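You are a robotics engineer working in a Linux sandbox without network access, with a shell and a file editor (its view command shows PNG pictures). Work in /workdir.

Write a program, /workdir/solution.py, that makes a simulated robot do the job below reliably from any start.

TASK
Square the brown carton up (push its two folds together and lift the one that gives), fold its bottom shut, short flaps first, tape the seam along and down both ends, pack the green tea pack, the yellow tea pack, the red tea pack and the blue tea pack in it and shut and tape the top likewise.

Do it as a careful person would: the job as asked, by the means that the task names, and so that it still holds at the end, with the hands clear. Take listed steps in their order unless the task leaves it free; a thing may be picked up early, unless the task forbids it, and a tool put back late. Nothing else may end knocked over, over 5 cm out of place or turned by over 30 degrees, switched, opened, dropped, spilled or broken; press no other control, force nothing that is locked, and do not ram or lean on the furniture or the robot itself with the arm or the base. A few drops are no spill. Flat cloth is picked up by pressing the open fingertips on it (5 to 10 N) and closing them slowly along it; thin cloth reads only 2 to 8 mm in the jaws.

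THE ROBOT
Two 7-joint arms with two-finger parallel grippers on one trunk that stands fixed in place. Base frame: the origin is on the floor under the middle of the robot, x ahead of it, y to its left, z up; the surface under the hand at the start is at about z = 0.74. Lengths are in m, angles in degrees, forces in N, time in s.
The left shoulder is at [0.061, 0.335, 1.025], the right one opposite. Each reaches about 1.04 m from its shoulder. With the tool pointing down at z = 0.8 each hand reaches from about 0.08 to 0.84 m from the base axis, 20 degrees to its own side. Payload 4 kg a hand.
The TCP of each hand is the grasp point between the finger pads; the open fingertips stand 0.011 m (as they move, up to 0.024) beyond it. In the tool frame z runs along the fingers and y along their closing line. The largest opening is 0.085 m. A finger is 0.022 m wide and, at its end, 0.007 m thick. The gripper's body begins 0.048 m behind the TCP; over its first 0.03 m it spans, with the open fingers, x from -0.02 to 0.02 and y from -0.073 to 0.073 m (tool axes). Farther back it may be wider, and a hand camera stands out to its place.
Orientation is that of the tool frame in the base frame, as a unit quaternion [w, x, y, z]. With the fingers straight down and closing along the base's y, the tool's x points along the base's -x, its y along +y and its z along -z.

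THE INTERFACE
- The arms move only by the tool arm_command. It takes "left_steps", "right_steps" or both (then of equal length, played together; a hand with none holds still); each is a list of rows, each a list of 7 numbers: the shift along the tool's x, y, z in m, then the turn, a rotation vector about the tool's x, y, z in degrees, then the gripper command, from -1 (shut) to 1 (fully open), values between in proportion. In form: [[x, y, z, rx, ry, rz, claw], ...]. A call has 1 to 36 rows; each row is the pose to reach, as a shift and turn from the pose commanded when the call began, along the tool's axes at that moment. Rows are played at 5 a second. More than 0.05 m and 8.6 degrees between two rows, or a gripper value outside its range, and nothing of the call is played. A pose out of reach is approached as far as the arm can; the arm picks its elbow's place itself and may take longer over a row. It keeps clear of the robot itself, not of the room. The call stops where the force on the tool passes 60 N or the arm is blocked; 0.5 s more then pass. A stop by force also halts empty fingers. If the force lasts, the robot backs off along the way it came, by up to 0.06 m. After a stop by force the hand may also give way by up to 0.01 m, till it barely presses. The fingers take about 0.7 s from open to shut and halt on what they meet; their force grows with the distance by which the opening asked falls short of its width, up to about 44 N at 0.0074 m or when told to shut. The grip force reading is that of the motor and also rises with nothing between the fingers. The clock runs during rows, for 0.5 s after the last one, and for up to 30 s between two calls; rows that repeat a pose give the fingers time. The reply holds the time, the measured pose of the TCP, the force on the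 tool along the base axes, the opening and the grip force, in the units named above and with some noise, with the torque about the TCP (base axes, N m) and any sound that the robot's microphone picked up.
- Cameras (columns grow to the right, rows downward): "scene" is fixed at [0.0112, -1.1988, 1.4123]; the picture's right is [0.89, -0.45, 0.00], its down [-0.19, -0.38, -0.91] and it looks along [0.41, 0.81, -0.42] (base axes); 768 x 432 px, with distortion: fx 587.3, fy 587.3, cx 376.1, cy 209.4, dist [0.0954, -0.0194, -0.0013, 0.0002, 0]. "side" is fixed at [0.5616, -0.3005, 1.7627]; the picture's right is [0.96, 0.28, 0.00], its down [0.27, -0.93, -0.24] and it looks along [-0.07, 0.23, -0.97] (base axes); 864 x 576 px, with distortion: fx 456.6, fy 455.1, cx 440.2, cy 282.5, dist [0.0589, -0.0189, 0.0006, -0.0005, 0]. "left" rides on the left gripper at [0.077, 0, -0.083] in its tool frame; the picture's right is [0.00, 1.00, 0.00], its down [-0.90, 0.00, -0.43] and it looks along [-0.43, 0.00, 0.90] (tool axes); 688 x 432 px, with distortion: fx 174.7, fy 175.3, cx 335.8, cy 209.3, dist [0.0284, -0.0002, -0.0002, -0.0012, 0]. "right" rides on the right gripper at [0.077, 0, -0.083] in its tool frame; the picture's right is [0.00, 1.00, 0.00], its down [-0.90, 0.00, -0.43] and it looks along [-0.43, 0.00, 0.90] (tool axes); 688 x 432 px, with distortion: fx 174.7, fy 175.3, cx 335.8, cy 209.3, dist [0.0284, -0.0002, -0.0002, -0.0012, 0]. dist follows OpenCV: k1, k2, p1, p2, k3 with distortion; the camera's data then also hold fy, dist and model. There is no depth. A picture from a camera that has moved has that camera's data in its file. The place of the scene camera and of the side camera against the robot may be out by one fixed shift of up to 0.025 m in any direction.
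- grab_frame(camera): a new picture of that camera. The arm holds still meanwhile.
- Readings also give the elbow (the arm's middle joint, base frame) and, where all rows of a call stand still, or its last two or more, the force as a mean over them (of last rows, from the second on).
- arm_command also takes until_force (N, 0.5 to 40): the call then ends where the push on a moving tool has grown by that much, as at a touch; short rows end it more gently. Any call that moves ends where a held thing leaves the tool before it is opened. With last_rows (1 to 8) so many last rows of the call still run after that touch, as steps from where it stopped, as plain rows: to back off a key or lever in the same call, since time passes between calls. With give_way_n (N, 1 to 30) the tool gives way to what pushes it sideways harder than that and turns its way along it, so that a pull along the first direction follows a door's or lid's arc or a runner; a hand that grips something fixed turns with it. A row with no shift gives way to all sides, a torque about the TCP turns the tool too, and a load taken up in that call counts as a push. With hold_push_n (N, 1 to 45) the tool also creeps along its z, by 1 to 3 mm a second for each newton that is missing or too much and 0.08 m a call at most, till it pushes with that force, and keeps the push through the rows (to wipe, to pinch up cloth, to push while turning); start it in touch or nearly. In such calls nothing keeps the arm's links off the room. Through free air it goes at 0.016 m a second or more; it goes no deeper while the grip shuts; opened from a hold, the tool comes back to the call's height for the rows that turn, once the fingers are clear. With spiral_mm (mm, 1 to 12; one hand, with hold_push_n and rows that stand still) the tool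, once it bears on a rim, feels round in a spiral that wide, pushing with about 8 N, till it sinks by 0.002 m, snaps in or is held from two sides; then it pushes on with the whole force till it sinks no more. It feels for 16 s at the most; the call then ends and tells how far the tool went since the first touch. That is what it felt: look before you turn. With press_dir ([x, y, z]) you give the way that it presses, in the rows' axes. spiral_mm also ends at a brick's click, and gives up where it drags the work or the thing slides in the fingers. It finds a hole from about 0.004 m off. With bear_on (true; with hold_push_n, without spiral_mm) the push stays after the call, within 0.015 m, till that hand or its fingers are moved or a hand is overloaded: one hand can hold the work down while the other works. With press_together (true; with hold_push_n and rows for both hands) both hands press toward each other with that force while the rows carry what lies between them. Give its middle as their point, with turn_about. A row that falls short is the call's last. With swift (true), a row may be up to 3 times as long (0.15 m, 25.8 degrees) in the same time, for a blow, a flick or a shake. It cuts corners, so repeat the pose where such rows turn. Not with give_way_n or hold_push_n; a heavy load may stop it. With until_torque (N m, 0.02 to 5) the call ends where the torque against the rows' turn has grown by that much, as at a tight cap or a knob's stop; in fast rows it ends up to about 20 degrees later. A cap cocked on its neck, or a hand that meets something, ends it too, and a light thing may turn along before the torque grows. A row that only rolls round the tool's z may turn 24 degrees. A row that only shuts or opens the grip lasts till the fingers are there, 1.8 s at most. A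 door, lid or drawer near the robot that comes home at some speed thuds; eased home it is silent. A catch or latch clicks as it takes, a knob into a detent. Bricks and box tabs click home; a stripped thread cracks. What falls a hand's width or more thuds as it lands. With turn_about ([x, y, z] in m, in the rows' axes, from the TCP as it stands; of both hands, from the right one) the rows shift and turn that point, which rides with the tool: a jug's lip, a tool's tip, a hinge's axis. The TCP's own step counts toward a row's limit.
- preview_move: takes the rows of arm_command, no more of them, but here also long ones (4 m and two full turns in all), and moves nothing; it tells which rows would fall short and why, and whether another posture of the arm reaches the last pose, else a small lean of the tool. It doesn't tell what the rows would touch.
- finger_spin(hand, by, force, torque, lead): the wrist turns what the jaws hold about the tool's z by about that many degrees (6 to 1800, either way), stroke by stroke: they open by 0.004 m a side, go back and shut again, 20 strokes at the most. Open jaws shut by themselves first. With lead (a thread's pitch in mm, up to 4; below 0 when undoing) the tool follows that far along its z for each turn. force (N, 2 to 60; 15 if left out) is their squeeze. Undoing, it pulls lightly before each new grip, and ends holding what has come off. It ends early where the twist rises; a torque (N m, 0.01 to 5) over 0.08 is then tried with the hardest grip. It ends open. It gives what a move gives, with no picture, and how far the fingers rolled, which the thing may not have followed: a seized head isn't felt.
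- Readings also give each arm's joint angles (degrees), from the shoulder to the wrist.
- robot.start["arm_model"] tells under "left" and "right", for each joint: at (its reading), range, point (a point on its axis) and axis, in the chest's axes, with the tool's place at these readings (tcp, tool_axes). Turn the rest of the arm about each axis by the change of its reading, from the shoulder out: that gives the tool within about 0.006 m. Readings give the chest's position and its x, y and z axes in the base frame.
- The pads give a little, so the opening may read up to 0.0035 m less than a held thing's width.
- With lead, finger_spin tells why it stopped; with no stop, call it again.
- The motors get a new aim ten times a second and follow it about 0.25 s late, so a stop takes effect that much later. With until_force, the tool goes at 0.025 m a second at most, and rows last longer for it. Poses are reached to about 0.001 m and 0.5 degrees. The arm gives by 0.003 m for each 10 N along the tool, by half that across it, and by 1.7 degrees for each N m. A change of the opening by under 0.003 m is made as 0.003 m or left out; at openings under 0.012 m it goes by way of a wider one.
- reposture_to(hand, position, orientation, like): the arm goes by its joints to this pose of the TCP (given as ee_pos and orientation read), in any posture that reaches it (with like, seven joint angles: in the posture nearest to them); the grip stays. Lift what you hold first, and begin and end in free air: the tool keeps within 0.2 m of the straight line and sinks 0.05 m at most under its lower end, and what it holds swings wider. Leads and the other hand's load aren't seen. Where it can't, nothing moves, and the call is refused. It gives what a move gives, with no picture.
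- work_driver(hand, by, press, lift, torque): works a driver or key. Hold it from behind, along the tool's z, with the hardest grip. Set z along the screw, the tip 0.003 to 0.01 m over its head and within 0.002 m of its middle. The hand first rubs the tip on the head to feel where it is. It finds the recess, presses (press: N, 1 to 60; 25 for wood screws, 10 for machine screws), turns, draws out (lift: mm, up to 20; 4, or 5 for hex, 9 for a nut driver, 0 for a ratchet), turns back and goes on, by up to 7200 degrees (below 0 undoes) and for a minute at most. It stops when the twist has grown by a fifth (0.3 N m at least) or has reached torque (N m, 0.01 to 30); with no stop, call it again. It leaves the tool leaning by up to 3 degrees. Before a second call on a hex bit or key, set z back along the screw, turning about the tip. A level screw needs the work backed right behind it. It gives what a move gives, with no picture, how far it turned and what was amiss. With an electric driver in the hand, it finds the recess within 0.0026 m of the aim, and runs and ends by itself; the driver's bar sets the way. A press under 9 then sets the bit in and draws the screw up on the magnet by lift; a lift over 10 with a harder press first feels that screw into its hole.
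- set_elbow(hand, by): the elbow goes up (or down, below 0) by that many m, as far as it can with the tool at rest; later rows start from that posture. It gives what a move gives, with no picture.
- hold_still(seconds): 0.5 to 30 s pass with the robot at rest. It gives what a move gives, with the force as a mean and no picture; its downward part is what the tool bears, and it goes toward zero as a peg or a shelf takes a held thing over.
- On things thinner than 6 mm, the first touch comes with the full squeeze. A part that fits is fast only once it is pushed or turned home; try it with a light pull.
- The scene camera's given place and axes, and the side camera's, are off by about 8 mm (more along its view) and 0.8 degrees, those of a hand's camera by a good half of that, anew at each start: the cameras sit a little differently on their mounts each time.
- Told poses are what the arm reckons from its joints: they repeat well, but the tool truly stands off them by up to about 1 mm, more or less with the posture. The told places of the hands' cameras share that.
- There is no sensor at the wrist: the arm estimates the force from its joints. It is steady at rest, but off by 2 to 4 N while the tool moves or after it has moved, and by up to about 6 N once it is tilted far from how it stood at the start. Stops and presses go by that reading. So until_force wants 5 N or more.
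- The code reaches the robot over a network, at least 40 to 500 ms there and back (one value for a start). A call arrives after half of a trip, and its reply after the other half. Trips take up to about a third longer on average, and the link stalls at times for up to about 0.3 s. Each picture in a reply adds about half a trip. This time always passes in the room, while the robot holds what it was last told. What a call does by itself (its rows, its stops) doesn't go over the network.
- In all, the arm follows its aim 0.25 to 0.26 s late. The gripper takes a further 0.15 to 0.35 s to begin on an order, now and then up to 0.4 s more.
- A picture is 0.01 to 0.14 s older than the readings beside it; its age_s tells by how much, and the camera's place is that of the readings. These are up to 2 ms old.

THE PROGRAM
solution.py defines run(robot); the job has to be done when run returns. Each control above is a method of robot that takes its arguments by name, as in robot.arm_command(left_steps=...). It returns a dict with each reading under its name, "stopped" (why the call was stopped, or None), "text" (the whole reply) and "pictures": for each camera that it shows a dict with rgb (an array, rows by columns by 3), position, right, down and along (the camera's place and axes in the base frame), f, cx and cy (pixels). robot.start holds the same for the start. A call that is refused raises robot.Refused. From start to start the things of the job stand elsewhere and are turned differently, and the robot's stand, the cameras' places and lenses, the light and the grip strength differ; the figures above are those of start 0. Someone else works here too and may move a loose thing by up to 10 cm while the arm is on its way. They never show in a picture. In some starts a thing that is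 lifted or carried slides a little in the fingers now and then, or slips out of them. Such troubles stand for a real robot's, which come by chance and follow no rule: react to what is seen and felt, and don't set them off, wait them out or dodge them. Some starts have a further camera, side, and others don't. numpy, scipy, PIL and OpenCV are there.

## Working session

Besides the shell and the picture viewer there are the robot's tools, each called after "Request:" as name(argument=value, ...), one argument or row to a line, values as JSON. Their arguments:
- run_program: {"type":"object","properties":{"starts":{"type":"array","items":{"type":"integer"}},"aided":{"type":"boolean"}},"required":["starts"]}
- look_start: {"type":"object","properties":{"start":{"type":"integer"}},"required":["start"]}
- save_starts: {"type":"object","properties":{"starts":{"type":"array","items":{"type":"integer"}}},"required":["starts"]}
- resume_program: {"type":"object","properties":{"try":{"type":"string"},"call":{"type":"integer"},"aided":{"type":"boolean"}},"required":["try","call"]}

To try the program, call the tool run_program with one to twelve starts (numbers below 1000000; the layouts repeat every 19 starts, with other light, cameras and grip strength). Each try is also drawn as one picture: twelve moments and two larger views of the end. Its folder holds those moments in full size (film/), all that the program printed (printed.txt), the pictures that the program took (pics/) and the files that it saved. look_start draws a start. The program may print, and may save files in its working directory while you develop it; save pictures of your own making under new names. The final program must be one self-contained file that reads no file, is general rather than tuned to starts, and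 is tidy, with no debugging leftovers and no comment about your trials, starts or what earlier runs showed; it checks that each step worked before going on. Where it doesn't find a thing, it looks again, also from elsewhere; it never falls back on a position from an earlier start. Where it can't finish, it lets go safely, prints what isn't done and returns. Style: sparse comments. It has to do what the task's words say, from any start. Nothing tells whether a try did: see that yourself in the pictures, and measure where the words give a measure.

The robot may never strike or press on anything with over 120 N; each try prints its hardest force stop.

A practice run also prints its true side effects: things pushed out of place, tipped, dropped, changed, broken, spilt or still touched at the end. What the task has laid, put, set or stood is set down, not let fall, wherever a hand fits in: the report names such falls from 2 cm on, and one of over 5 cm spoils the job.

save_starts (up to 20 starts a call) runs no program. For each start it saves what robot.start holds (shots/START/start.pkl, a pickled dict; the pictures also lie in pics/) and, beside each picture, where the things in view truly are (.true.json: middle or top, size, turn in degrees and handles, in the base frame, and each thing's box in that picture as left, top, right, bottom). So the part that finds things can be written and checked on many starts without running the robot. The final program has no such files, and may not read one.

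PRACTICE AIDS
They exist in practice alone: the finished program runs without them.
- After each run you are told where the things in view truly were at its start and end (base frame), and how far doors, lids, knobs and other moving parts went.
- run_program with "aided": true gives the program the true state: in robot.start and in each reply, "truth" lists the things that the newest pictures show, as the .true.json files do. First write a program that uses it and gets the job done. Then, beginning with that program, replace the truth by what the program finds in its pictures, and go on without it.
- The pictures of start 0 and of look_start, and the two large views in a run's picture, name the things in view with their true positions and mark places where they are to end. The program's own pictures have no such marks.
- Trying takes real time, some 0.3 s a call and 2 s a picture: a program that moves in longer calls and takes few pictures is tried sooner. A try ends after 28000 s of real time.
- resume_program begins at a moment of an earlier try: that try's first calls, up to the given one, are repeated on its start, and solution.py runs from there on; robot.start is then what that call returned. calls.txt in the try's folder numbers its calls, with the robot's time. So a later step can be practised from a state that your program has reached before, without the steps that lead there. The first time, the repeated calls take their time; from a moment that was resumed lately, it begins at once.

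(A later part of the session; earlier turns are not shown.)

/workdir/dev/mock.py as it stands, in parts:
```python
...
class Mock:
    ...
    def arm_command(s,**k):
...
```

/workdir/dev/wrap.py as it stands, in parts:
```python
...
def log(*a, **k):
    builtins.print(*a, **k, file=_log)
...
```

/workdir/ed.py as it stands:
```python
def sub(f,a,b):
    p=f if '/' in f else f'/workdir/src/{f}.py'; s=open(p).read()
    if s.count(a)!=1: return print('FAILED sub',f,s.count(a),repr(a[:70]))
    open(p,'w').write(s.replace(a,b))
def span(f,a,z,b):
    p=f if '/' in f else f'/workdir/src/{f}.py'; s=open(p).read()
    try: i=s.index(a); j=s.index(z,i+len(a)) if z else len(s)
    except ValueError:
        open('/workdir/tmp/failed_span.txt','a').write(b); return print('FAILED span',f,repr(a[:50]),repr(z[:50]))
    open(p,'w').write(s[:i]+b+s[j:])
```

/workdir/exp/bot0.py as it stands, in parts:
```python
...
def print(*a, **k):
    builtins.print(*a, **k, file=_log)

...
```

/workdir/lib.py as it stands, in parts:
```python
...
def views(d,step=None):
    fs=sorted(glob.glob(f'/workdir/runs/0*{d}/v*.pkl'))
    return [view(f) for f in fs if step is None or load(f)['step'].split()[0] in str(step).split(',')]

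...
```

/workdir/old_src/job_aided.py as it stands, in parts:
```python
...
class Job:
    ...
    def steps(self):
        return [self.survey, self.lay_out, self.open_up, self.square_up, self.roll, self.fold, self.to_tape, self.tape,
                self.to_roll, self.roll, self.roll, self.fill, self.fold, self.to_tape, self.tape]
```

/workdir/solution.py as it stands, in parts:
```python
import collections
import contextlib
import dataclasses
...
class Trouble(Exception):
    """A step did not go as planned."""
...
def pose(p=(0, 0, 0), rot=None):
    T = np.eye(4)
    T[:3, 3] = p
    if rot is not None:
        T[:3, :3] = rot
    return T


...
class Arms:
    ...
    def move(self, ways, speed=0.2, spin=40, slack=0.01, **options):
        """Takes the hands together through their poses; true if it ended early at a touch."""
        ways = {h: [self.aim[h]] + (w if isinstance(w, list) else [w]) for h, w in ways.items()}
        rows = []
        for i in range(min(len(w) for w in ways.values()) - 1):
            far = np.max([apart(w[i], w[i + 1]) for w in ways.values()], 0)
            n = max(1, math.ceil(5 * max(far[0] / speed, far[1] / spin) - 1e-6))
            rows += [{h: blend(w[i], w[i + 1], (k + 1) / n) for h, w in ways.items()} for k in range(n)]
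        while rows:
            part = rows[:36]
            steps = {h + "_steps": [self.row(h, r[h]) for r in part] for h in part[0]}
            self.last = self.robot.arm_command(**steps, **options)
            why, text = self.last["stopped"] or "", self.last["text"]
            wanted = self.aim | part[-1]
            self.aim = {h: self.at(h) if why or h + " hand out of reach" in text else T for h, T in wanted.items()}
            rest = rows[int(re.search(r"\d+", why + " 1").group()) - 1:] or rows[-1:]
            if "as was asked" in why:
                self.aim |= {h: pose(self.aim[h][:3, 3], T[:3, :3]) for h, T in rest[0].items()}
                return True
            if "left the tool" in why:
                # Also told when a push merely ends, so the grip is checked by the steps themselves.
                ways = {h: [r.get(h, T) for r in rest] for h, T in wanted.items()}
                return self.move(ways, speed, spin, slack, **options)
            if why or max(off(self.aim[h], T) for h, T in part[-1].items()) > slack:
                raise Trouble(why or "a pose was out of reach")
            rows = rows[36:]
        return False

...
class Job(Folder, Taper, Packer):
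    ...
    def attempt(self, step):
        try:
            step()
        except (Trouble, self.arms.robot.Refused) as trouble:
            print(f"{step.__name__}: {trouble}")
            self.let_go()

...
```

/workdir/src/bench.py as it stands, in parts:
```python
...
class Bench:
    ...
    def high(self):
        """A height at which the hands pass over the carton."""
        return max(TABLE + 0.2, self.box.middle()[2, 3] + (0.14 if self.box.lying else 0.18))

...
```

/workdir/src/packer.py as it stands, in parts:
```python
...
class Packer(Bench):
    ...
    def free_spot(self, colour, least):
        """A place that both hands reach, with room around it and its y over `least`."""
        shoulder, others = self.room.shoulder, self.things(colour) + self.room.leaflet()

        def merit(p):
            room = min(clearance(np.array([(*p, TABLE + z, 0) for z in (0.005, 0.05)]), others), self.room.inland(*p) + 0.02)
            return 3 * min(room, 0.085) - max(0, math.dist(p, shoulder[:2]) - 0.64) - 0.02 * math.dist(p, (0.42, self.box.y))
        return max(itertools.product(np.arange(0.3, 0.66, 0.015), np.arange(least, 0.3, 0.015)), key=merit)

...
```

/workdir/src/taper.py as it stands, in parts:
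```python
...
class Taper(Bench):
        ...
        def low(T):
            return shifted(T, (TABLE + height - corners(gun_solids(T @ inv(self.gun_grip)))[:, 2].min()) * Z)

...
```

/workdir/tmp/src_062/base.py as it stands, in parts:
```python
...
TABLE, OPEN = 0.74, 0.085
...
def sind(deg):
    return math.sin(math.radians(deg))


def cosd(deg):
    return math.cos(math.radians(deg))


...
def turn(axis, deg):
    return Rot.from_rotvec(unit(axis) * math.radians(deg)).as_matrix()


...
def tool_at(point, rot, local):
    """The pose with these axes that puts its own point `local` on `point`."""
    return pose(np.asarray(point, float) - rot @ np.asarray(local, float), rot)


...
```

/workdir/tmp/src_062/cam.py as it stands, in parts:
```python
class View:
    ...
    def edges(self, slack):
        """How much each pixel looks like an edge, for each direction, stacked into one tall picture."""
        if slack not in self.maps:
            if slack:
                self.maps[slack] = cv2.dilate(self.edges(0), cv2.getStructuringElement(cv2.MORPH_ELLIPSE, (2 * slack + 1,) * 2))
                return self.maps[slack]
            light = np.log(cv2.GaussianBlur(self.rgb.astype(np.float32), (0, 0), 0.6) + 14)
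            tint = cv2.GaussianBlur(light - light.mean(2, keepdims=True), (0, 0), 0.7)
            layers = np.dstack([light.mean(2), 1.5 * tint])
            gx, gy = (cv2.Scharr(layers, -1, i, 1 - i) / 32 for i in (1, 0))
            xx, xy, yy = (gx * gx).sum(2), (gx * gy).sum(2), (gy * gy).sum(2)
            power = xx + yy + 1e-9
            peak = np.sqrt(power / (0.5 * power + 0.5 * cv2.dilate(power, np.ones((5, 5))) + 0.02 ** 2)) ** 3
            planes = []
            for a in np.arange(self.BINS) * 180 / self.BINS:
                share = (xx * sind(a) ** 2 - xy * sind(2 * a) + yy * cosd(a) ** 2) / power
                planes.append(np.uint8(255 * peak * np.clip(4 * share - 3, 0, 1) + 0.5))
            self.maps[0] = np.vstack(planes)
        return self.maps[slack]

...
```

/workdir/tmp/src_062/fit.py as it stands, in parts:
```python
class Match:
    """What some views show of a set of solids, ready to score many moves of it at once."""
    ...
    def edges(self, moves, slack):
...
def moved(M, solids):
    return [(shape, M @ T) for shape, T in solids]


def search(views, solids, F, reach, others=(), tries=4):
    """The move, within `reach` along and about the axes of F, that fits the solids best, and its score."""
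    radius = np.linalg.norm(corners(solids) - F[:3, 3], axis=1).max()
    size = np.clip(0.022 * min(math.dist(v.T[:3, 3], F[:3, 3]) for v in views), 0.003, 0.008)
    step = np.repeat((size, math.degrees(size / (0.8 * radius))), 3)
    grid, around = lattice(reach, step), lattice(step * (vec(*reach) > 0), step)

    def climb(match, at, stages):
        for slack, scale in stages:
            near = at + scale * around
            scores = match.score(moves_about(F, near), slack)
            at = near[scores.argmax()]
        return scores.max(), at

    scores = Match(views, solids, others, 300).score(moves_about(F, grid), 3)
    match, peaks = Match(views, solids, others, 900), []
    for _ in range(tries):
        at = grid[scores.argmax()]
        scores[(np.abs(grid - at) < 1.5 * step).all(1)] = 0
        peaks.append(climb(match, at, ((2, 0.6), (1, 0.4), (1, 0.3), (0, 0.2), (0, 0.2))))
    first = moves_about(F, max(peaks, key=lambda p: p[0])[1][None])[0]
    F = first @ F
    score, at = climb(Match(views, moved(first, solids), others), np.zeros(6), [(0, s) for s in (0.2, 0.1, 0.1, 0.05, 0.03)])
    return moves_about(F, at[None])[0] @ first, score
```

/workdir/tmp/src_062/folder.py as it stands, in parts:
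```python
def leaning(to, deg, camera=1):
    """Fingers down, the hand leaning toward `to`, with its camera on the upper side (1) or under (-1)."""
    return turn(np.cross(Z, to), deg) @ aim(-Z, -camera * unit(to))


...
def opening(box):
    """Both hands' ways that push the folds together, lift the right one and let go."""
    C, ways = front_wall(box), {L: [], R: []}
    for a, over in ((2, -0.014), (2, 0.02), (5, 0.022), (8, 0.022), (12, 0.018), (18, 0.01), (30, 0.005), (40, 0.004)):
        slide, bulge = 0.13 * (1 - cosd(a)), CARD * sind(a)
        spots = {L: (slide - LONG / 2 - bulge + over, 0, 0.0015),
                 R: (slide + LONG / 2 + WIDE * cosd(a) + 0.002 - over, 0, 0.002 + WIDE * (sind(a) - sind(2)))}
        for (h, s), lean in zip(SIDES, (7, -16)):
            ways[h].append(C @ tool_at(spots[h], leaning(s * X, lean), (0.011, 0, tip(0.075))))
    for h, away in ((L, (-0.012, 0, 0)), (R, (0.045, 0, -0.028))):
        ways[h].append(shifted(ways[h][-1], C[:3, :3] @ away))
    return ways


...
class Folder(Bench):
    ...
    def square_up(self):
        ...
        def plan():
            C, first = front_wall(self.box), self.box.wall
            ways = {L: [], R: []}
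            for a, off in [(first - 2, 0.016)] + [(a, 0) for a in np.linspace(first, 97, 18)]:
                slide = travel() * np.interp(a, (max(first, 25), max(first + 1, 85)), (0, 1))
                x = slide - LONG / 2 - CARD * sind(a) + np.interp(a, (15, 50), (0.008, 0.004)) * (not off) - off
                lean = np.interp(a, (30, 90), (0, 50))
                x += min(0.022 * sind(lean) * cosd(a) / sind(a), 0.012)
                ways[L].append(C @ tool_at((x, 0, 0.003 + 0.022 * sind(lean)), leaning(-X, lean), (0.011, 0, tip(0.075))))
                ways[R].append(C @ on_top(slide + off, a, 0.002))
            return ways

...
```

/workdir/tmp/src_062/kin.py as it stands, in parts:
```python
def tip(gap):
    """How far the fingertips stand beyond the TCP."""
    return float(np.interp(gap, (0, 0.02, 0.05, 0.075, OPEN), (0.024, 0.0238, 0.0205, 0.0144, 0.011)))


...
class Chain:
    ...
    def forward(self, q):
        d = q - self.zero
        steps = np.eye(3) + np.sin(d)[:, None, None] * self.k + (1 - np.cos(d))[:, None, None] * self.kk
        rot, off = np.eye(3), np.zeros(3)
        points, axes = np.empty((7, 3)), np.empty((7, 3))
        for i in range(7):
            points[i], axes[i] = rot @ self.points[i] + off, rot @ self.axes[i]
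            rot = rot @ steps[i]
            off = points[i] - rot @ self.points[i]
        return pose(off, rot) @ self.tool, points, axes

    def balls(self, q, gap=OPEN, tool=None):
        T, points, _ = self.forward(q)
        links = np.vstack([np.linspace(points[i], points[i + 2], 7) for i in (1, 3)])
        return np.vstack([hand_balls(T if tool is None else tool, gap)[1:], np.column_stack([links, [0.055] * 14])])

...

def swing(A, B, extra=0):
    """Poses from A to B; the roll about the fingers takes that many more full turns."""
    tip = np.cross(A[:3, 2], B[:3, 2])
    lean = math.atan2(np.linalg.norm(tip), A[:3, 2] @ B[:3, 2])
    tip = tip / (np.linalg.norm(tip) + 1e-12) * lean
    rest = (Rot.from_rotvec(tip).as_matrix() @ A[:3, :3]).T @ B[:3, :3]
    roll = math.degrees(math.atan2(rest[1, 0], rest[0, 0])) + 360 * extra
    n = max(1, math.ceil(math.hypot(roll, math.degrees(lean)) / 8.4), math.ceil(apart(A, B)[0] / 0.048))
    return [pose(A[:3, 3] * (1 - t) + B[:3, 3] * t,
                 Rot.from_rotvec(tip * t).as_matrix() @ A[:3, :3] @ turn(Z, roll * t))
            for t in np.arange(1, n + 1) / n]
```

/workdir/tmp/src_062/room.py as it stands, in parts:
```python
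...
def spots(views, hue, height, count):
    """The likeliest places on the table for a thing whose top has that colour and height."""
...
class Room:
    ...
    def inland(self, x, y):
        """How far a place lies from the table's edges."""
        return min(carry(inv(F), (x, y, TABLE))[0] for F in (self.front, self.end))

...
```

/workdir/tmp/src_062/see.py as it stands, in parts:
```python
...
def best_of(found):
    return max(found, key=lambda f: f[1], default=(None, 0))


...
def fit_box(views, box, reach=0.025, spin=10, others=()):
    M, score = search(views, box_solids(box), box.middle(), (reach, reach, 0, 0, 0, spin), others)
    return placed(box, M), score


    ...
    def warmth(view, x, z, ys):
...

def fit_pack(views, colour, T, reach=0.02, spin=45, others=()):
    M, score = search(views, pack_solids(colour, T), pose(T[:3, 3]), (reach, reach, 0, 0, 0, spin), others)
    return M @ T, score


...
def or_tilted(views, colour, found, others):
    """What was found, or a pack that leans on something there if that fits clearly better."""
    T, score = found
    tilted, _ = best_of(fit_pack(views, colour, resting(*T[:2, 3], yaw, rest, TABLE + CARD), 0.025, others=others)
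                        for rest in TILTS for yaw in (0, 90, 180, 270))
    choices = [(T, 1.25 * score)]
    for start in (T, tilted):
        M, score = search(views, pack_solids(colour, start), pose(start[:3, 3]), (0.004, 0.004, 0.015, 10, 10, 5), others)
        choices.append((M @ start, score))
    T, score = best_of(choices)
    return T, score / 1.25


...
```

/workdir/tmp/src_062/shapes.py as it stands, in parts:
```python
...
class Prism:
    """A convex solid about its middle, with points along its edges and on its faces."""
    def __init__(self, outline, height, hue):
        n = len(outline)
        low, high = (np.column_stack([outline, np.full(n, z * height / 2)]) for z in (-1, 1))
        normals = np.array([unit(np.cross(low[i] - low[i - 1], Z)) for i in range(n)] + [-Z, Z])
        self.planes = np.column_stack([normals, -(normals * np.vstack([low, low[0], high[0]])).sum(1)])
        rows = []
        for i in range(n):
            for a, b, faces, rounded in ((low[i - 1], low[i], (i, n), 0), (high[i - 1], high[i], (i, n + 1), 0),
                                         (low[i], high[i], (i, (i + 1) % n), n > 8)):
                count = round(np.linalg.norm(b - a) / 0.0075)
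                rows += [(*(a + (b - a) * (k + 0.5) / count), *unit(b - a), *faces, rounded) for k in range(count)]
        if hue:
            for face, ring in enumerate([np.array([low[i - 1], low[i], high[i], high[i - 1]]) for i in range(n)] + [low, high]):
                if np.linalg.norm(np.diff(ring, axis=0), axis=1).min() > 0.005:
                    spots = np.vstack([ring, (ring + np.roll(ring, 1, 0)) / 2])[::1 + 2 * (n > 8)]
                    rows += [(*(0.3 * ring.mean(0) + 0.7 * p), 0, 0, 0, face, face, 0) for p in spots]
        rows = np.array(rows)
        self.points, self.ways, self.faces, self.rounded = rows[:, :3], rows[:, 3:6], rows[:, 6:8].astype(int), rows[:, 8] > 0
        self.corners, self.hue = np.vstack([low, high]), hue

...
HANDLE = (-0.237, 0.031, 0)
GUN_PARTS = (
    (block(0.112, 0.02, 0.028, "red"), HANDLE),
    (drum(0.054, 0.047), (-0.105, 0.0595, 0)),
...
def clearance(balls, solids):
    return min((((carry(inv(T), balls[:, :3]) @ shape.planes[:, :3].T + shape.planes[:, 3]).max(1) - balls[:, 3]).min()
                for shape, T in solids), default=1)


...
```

```bash
cd /workdir && cat > /tmp/e.py <<'E'
from ed import *
sub('base','import collections\n','''"""Sets up a flat carton, tapes its bottom, packs four tea packs in it and tapes its top.

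The things are found by fitting their shapes to the pictures of the hand cameras. Each step is chosen from
what was last seen, so a step that fails is looked at and done again.
"""
import collections
''')
span('kin','        rot, off = np.eye(3)','\n    def balls','''        rot, shift = np.eye(3), np.zeros(3)
        points, axes = np.empty((7, 3)), np.empty((7, 3))
        for i in range(7):
            points[i], axes[i] = rot @ self.points[i] + shift, rot @ self.axes[i]
            rot = rot @ steps[i]
            shift = points[i] - rot @ self.points[i]
        return pose(shift, rot) @ self.tool, points, axes
''')
s=open('src/kin.py').read(); i=s.index('def swing'); open('src/kin.py','w').write(s[:i]+s[i:].replace('tip','tilt'))
s=open('src/folder.py').read()
s=s.replace('for a, off in','for a, shy in').replace('* (not off) - off','* (not shy) - shy').replace('slide + off, a','slide + shy, a'); open('src/folder.py','w').write(s)
sub('arms','''            self.last = self.robot.arm_command(**steps, **options)
''','''            try:
                self.last = self.robot.arm_command(**steps, **options)
            except self.robot.Refused as refusal:
                raise Trouble(refusal) from None
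''')
sub('job','except (Trouble, self.arms.robot.Refused) as trouble','except (Trouble, ValueError) as trouble')
E
PYTHONPATH=. python3 /tmp/e.py; ./mk final; cat > tmp/lint.py <<'E'
import ast,re,collections,glob
s=open('/workdir/solution.py').read(); t=ast.parse(s)
words=collections.Counter(re.findall(r'\w+',s))
for n in ast.walk(t):
    if isinstance(n,(ast.FunctionDef,ast.ClassDef)) and words[n.name]<2: print('unused',n.name)
    if isinstance(n,ast.FunctionDef):
        loads={x.id for x in ast.walk(n) if isinstance(x,ast.Name) and isinstance(x.ctx,ast.Load)}
        st={x.id for x in ast.walk(n) if isinstance(x,ast.Name) and isinstance(x.ctx,ast.Store)}|{a.arg for a in n.args.args}
        if st-loads-{'_','self'}: print('unused in',n.name,st-loads-{'_','self'})
top=set()
for n in t.body:
    if isinstance(n,ast.Assign):
        for x in ast.walk(n.targets[0]):
            if isinstance(x,ast.Name):
                top.add(x.id)
                if words[x.id]<2: print('unused',x.id)
    if isinstance(n,(ast.FunctionDef,ast.ClassDef)): top.add(n.name)
    if isinstance(n,(ast.Import,ast.ImportFrom)):
        for a in n.names:
            if words[a.asname or a.name]<2: print('unused import',a.name)
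for n in ast.walk(t):
    if isinstance(n,ast.FunctionDef):
        st={x.id for x in ast.walk(n) if isinstance(x,ast.Name) and isinstance(x.ctx,ast.Store)}|{a.arg for a in n.args.args}
        if st&top: print('shadow',n.name,st&top)
for f in sorted(glob.glob('/workdir/src/*.py')):
    for i,l in enumerate(open(f),1):
        if len(l.rstrip('\n'))>120: print(f[13:],i,l.rstrip())
E
python3 tmp/lint.py; wc -l solution.py
```

```text
unused run
shadow opening {'spots'}
shadow __init__ {'spots'}
bench.py 52         box, _ = best_of([(box, 1.1 * score)] + [fit_box(views, b, 0.04, spin, others) for b in variants if b != self.box])
cam.py 41                 self.maps[slack] = cv2.dilate(self.edges(0), cv2.getStructuringElement(cv2.MORPH_ELLIPSE, (2 * slack + 1,) * 2))
cam.py 60             h, s, v = cv2.split(cv2.cvtColor(cv2.GaussianBlur(self.rgb.astype(np.float32), (0, 0), 0.8) + 2, cv2.COLOR_RGB2HSV))
eyes.py 53             return views[0].K[0, 0] * (base * n).sum(1) / sine / np.hypot(s, t), (np.minimum(s, t) > 0.15) & (sine > 0.1)
fit.py 80     score, at = climb(Match(views, moved(first, solids), others), np.zeros(6), [(0, s) for s in (0.2, 0.1, 0.1, 0.05, 0.03)])
folder.py 101                 ways[L].append(C @ tool_at((x, 0, 0.003 + 0.022 * sind(lean)), leaning(-X, lean), (0.011, 0, tip(0.075))))
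folder.py 165             holds = [(spot, tilt, lean, 1) for tilt, lean in ((58, 50), (66, 50), (58, 35), (53, 58), (48, 50), (48, 58), (40, 52))]
kin.py 100         for seed in (q, [out, 0.6, 0, 1.5, 0, 1, 0], [out, 0.6, 0, 1.5, 1.5, 1, 1.5], [out, 0.6, 0, 1.5, -1.5, 1, -1.5]):
packer.py 155             room = min(clearance(np.array([(*p, TABLE + z, 0) for z in (0.005, 0.05)]), others), self.room.inland(*p) + 0.02)
packer.py 156             return 3 * min(room, 0.085) - max(0, math.dist(p, shoulder[:2]) - 0.64) - 0.02 * math.dist(p, (0.42, self.box.y))
see.py 68     return [any(warmth(view, x, z, np.linspace(0.002, 0.014, 4)) - warmth(view, x, z, np.linspace(0.036, 0.058, 6)) > 0.18
see.py 96         M, score = search(views, pack_solids(colour, start), pose(start[:3, 3]), (0.004, 0.004, 0.015, 10, 10, 5), others)
shapes.py 23             for face, ring in enumerate([np.array([low[i - 1], low[i], high[i], high[i - 1]]) for i in range(n)] + [low, high]):
shapes.py 28         self.points, self.ways, self.faces, self.rounded = rows[:, :3], rows[:, 3:6], rows[:, 6:8].astype(int), rows[:, 8] > 0
shapes.py 49     return Prism([(radius * cosd(a), radius * sind(a)) for a in range(0, 360, 15 if radius > 0.02 else 30)], height, hue)
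shapes.py 72     (Prism([(-0.181, 0.014), (-0.027, -0.001), (0.002, 0.005), (-0.075, 0.076), (-0.181, 0.072)], 0.003, None), -0.0275 * Z))
taper.py 26     return pose(T[:3, 3] + force * (shift, 0, 0.001), turn(Y, twist * np.cross(roller - T[:3, 3], force)[1]) @ T[:3, :3])
taper.py 150         costs = [self.lack(self.gun @ grip, "gun", 0.06) + 0.2 * abs(askew) + 0.1 * abs(lean) for grip, askew, lean in grips]
taper.py 157         costs = [self.lack(G @ self.gun_grip, "gun", 0.06) + 0.03 * abs(yaw) + 8 * abs(sind(yaw)) for G, yaw in zip(goals, yaws)]
1979 solution.py
```

```bash
cd /workdir && cat > /tmp/e.py <<'E'
from ed import *
sub('bench','''        box, _ = best_of([(box, 1.1 * score)] + [fit_box(views, b, 0.04, spin, others) for b in variants if b != self.box])
''','''        rivals = [fit_box(views, variant, 0.04, spin, others) for variant in variants if variant != self.box]
        box, _ = best_of([(box, 1.1 * score)] + rivals)
''')
span('cam','''        if slack not in self.maps:
            if slack:''','''    def hue''','''        if slack and slack not in self.maps:
            disc = cv2.getStructuringElement(cv2.MORPH_ELLIPSE, (2 * slack + 1,) * 2)
            self.maps[slack] = cv2.dilate(self.edges(0), disc)
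        if slack not in self.maps:
            light = np.log(cv2.GaussianBlur(self.rgb.astype(np.float32), (0, 0), 0.6) + 14)
            tint = cv2.GaussianBlur(light - light.mean(2, keepdims=True), (0, 0), 0.7)
            layers = np.dstack([light.mean(2), 1.5 * tint])
            gx, gy = (cv2.Scharr(layers, -1, i, 1 - i) / 32 for i in (1, 0))
            xx, xy, yy = (gx * gx).sum(2), (gx * gy).sum(2), (gy * gy).sum(2)
            power = xx + yy + 1e-9
            peak = np.sqrt(power / (0.5 * power + 0.5 * cv2.dilate(power, np.ones((5, 5))) + 0.02 ** 2)) ** 3
            planes = []
            for a in np.arange(self.BINS) * 180 / self.BINS:
                share = (xx * sind(a) ** 2 - xy * sind(2 * a) + yy * cosd(a) ** 2) / power
                planes.append(np.uint8(255 * peak * np.clip(4 * share - 3, 0, 1) + 0.5))
            self.maps[0] = np.vstack(planes)
        return self.maps[slack]

''')
sub('cam','''            h, s, v = cv2.split(cv2.cvtColor(cv2.GaussianBlur(self.rgb.astype(np.float32), (0, 0), 0.8) + 2, cv2.COLOR_RGB2HSV))
''','''            smooth = cv2.GaussianBlur(self.rgb.astype(np.float32), (0, 0), 0.8) + 2
            h, s, v = cv2.split(cv2.cvtColor(smooth, cv2.COLOR_RGB2HSV))
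''')
sub('eyes','''            return views[0].K[0, 0] * (base * n).sum(1) / sine / np.hypot(s, t), (np.minimum(s, t) > 0.15) & (sine > 0.1)
''','''            pixels = views[0].K[0, 0] * (base * n).sum(1) / sine / np.hypot(s, t)
            return pixels, (np.minimum(s, t) > 0.15) & (sine > 0.1)
''')
sub('fit','''    F = first @ F
    score, at = climb(Match(views, moved(first, solids), others), np.zeros(6), [(0, s) for s in (0.2, 0.1, 0.1, 0.05, 0.03)])
''','''    F, match = first @ F, Match(views, moved(first, solids), others)
    score, at = climb(match, np.zeros(6), [(0, s) for s in (0.2, 0.1, 0.1, 0.05, 0.03)])
''')
sub('folder','''                ways[L].append(C @ tool_at((x, 0, 0.003 + 0.022 * sind(lean)), leaning(-X, lean), (0.011, 0, tip(0.075))))
''','''                spot = x, 0, 0.003 + 0.022 * sind(lean)
                ways[L].append(C @ tool_at(spot, leaning(-X, lean), (0.011, 0, tip(0.075))))
''')
sub('folder','''            holds = [(spot, tilt, lean, 1) for tilt, lean in ((58, 50), (66, 50), (58, 35), (53, 58), (48, 50), (48, 58), (40, 52))]
''','''            angles = (58, 50), (66, 50), (58, 35), (53, 58), (48, 50), (48, 58), (40, 52)
            holds = [(spot, tilt, lean, 1) for tilt, lean in angles]
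''')
sub('kin','''(q, [out, 0.6, 0, 1.5, 0, 1, 0], [out, 0.6, 0, 1.5, 1.5, 1, 1.5], [out, 0.6, 0, 1.5, -1.5, 1, -1.5]):''','''[q] + [(out, 0.6, 0, 1.5, roll, 1, roll) for roll in (0, 1.5, -1.5)]:''')
span('packer','''            room = min(clearance(np.array([(*p''','''        return max(itertools''','''            room = clearance(np.array([(*p, TABLE + z, 0) for z in (0.005, 0.05)]), others)
            return (3 * min(room, self.room.inland(*p) + 0.02, 0.085) - max(0, math.dist(p, shoulder[:2]) - 0.64)
                    - 0.02 * math.dist(p, (0.42, self.box.y)))
''')
span('see','''    return [any(warmth(view, x, z, np.linspace(0.002''','''

def fit_pack''','''    middle, beside = np.linspace(0.002, 0.014, 4), np.linspace(0.036, 0.058, 6)
    return [any(warmth(view, x, z, middle) - warmth(view, x, z, beside) > 0.18 for view in views) for x, z in track]
''')
sub('see','''    choices = [(T, 1.25 * score)]
''','''    choices, reach = [(T, 1.25 * score)], (0.004, 0.004, 0.015, 10, 10, 5)
''')
sub('see','pose(start[:3, 3]), (0.004, 0.004, 0.015, 10, 10, 5), others)','pose(start[:3, 3]), reach, others)')
sub('shapes','''            for face, ring in enumerate([np.array([low[i - 1], low[i], high[i], high[i - 1]]) for i in range(n)] + [low, high]):
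''','''            sides = [np.array([low[i - 1], low[i], high[i], high[i - 1]]) for i in range(n)]
            for face, ring in enumerate(sides + [low, high]):
''')
sub('shapes','spots = np.vstack([ring','rim = np.vstack([ring'); sub('shapes','for p in spots]','for p in rim]')
sub('shapes','''        self.points, self.ways, self.faces, self.rounded = rows[:, :3], rows[:, 3:6], rows[:, 6:8].astype(int), rows[:, 8] > 0
''','''        self.points, self.ways = rows[:, :3], rows[:, 3:6]
        self.faces, self.rounded = rows[:, 6:8].astype(int), rows[:, 8] > 0
''')
sub('shapes','''    (Prism([(-0.181, 0.014), (-0.027, -0.001), (0.002, 0.005), (-0.075, 0.076), (-0.181, 0.072)], 0.003, None), -0.0275 * Z))''','''    (Prism(SIDE_PLATE, 0.003, None), -0.0275 * Z))''')
sub('shapes','GUN_PARTS = (\n','SIDE_PLATE = (-0.181, 0.014), (-0.027, -0.001), (0.002, 0.005), (-0.075, 0.076), (-0.181, 0.072)\nGUN_PARTS = (\n')
sub('taper','''    return pose(T[:3, 3] + force * (shift, 0, 0.001), turn(Y, twist * np.cross(roller - T[:3, 3], force)[1]) @ T[:3, :3])
''','''    torque = np.cross(roller - T[:3, 3], force)[1]
    return pose(T[:3, 3] + force * (shift, 0, 0.001), turn(Y, twist * torque) @ T[:3, :3])
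''')
sub('taper','''+ 0.1 * abs(lean) for grip, askew, lean in grips]''','''+ 0.1 * abs(lean)
                 for grip, askew, lean in grips]''')
sub('taper','''+ 8 * abs(sind(yaw)) for G, yaw in zip(goals, yaws)]''','''+ 8 * abs(sind(yaw))
                 for G, yaw in zip(goals, yaws)]''')
sub('folder','spots = {L: (slide','folds = {L: (slide'); sub('folder','tool_at(spots[h]','tool_at(folds[h]')
E
PYTHONPATH=. python3 /tmp/e.py; ./mk final; python3 tmp/lint.py; ./mk
```

```text
unused run
shapes.py 51     return Prism([(radius * cosd(a), radius * sind(a)) for a in range(0, 360, 15 if radius > 0.02 else 30)], height, hue)
```

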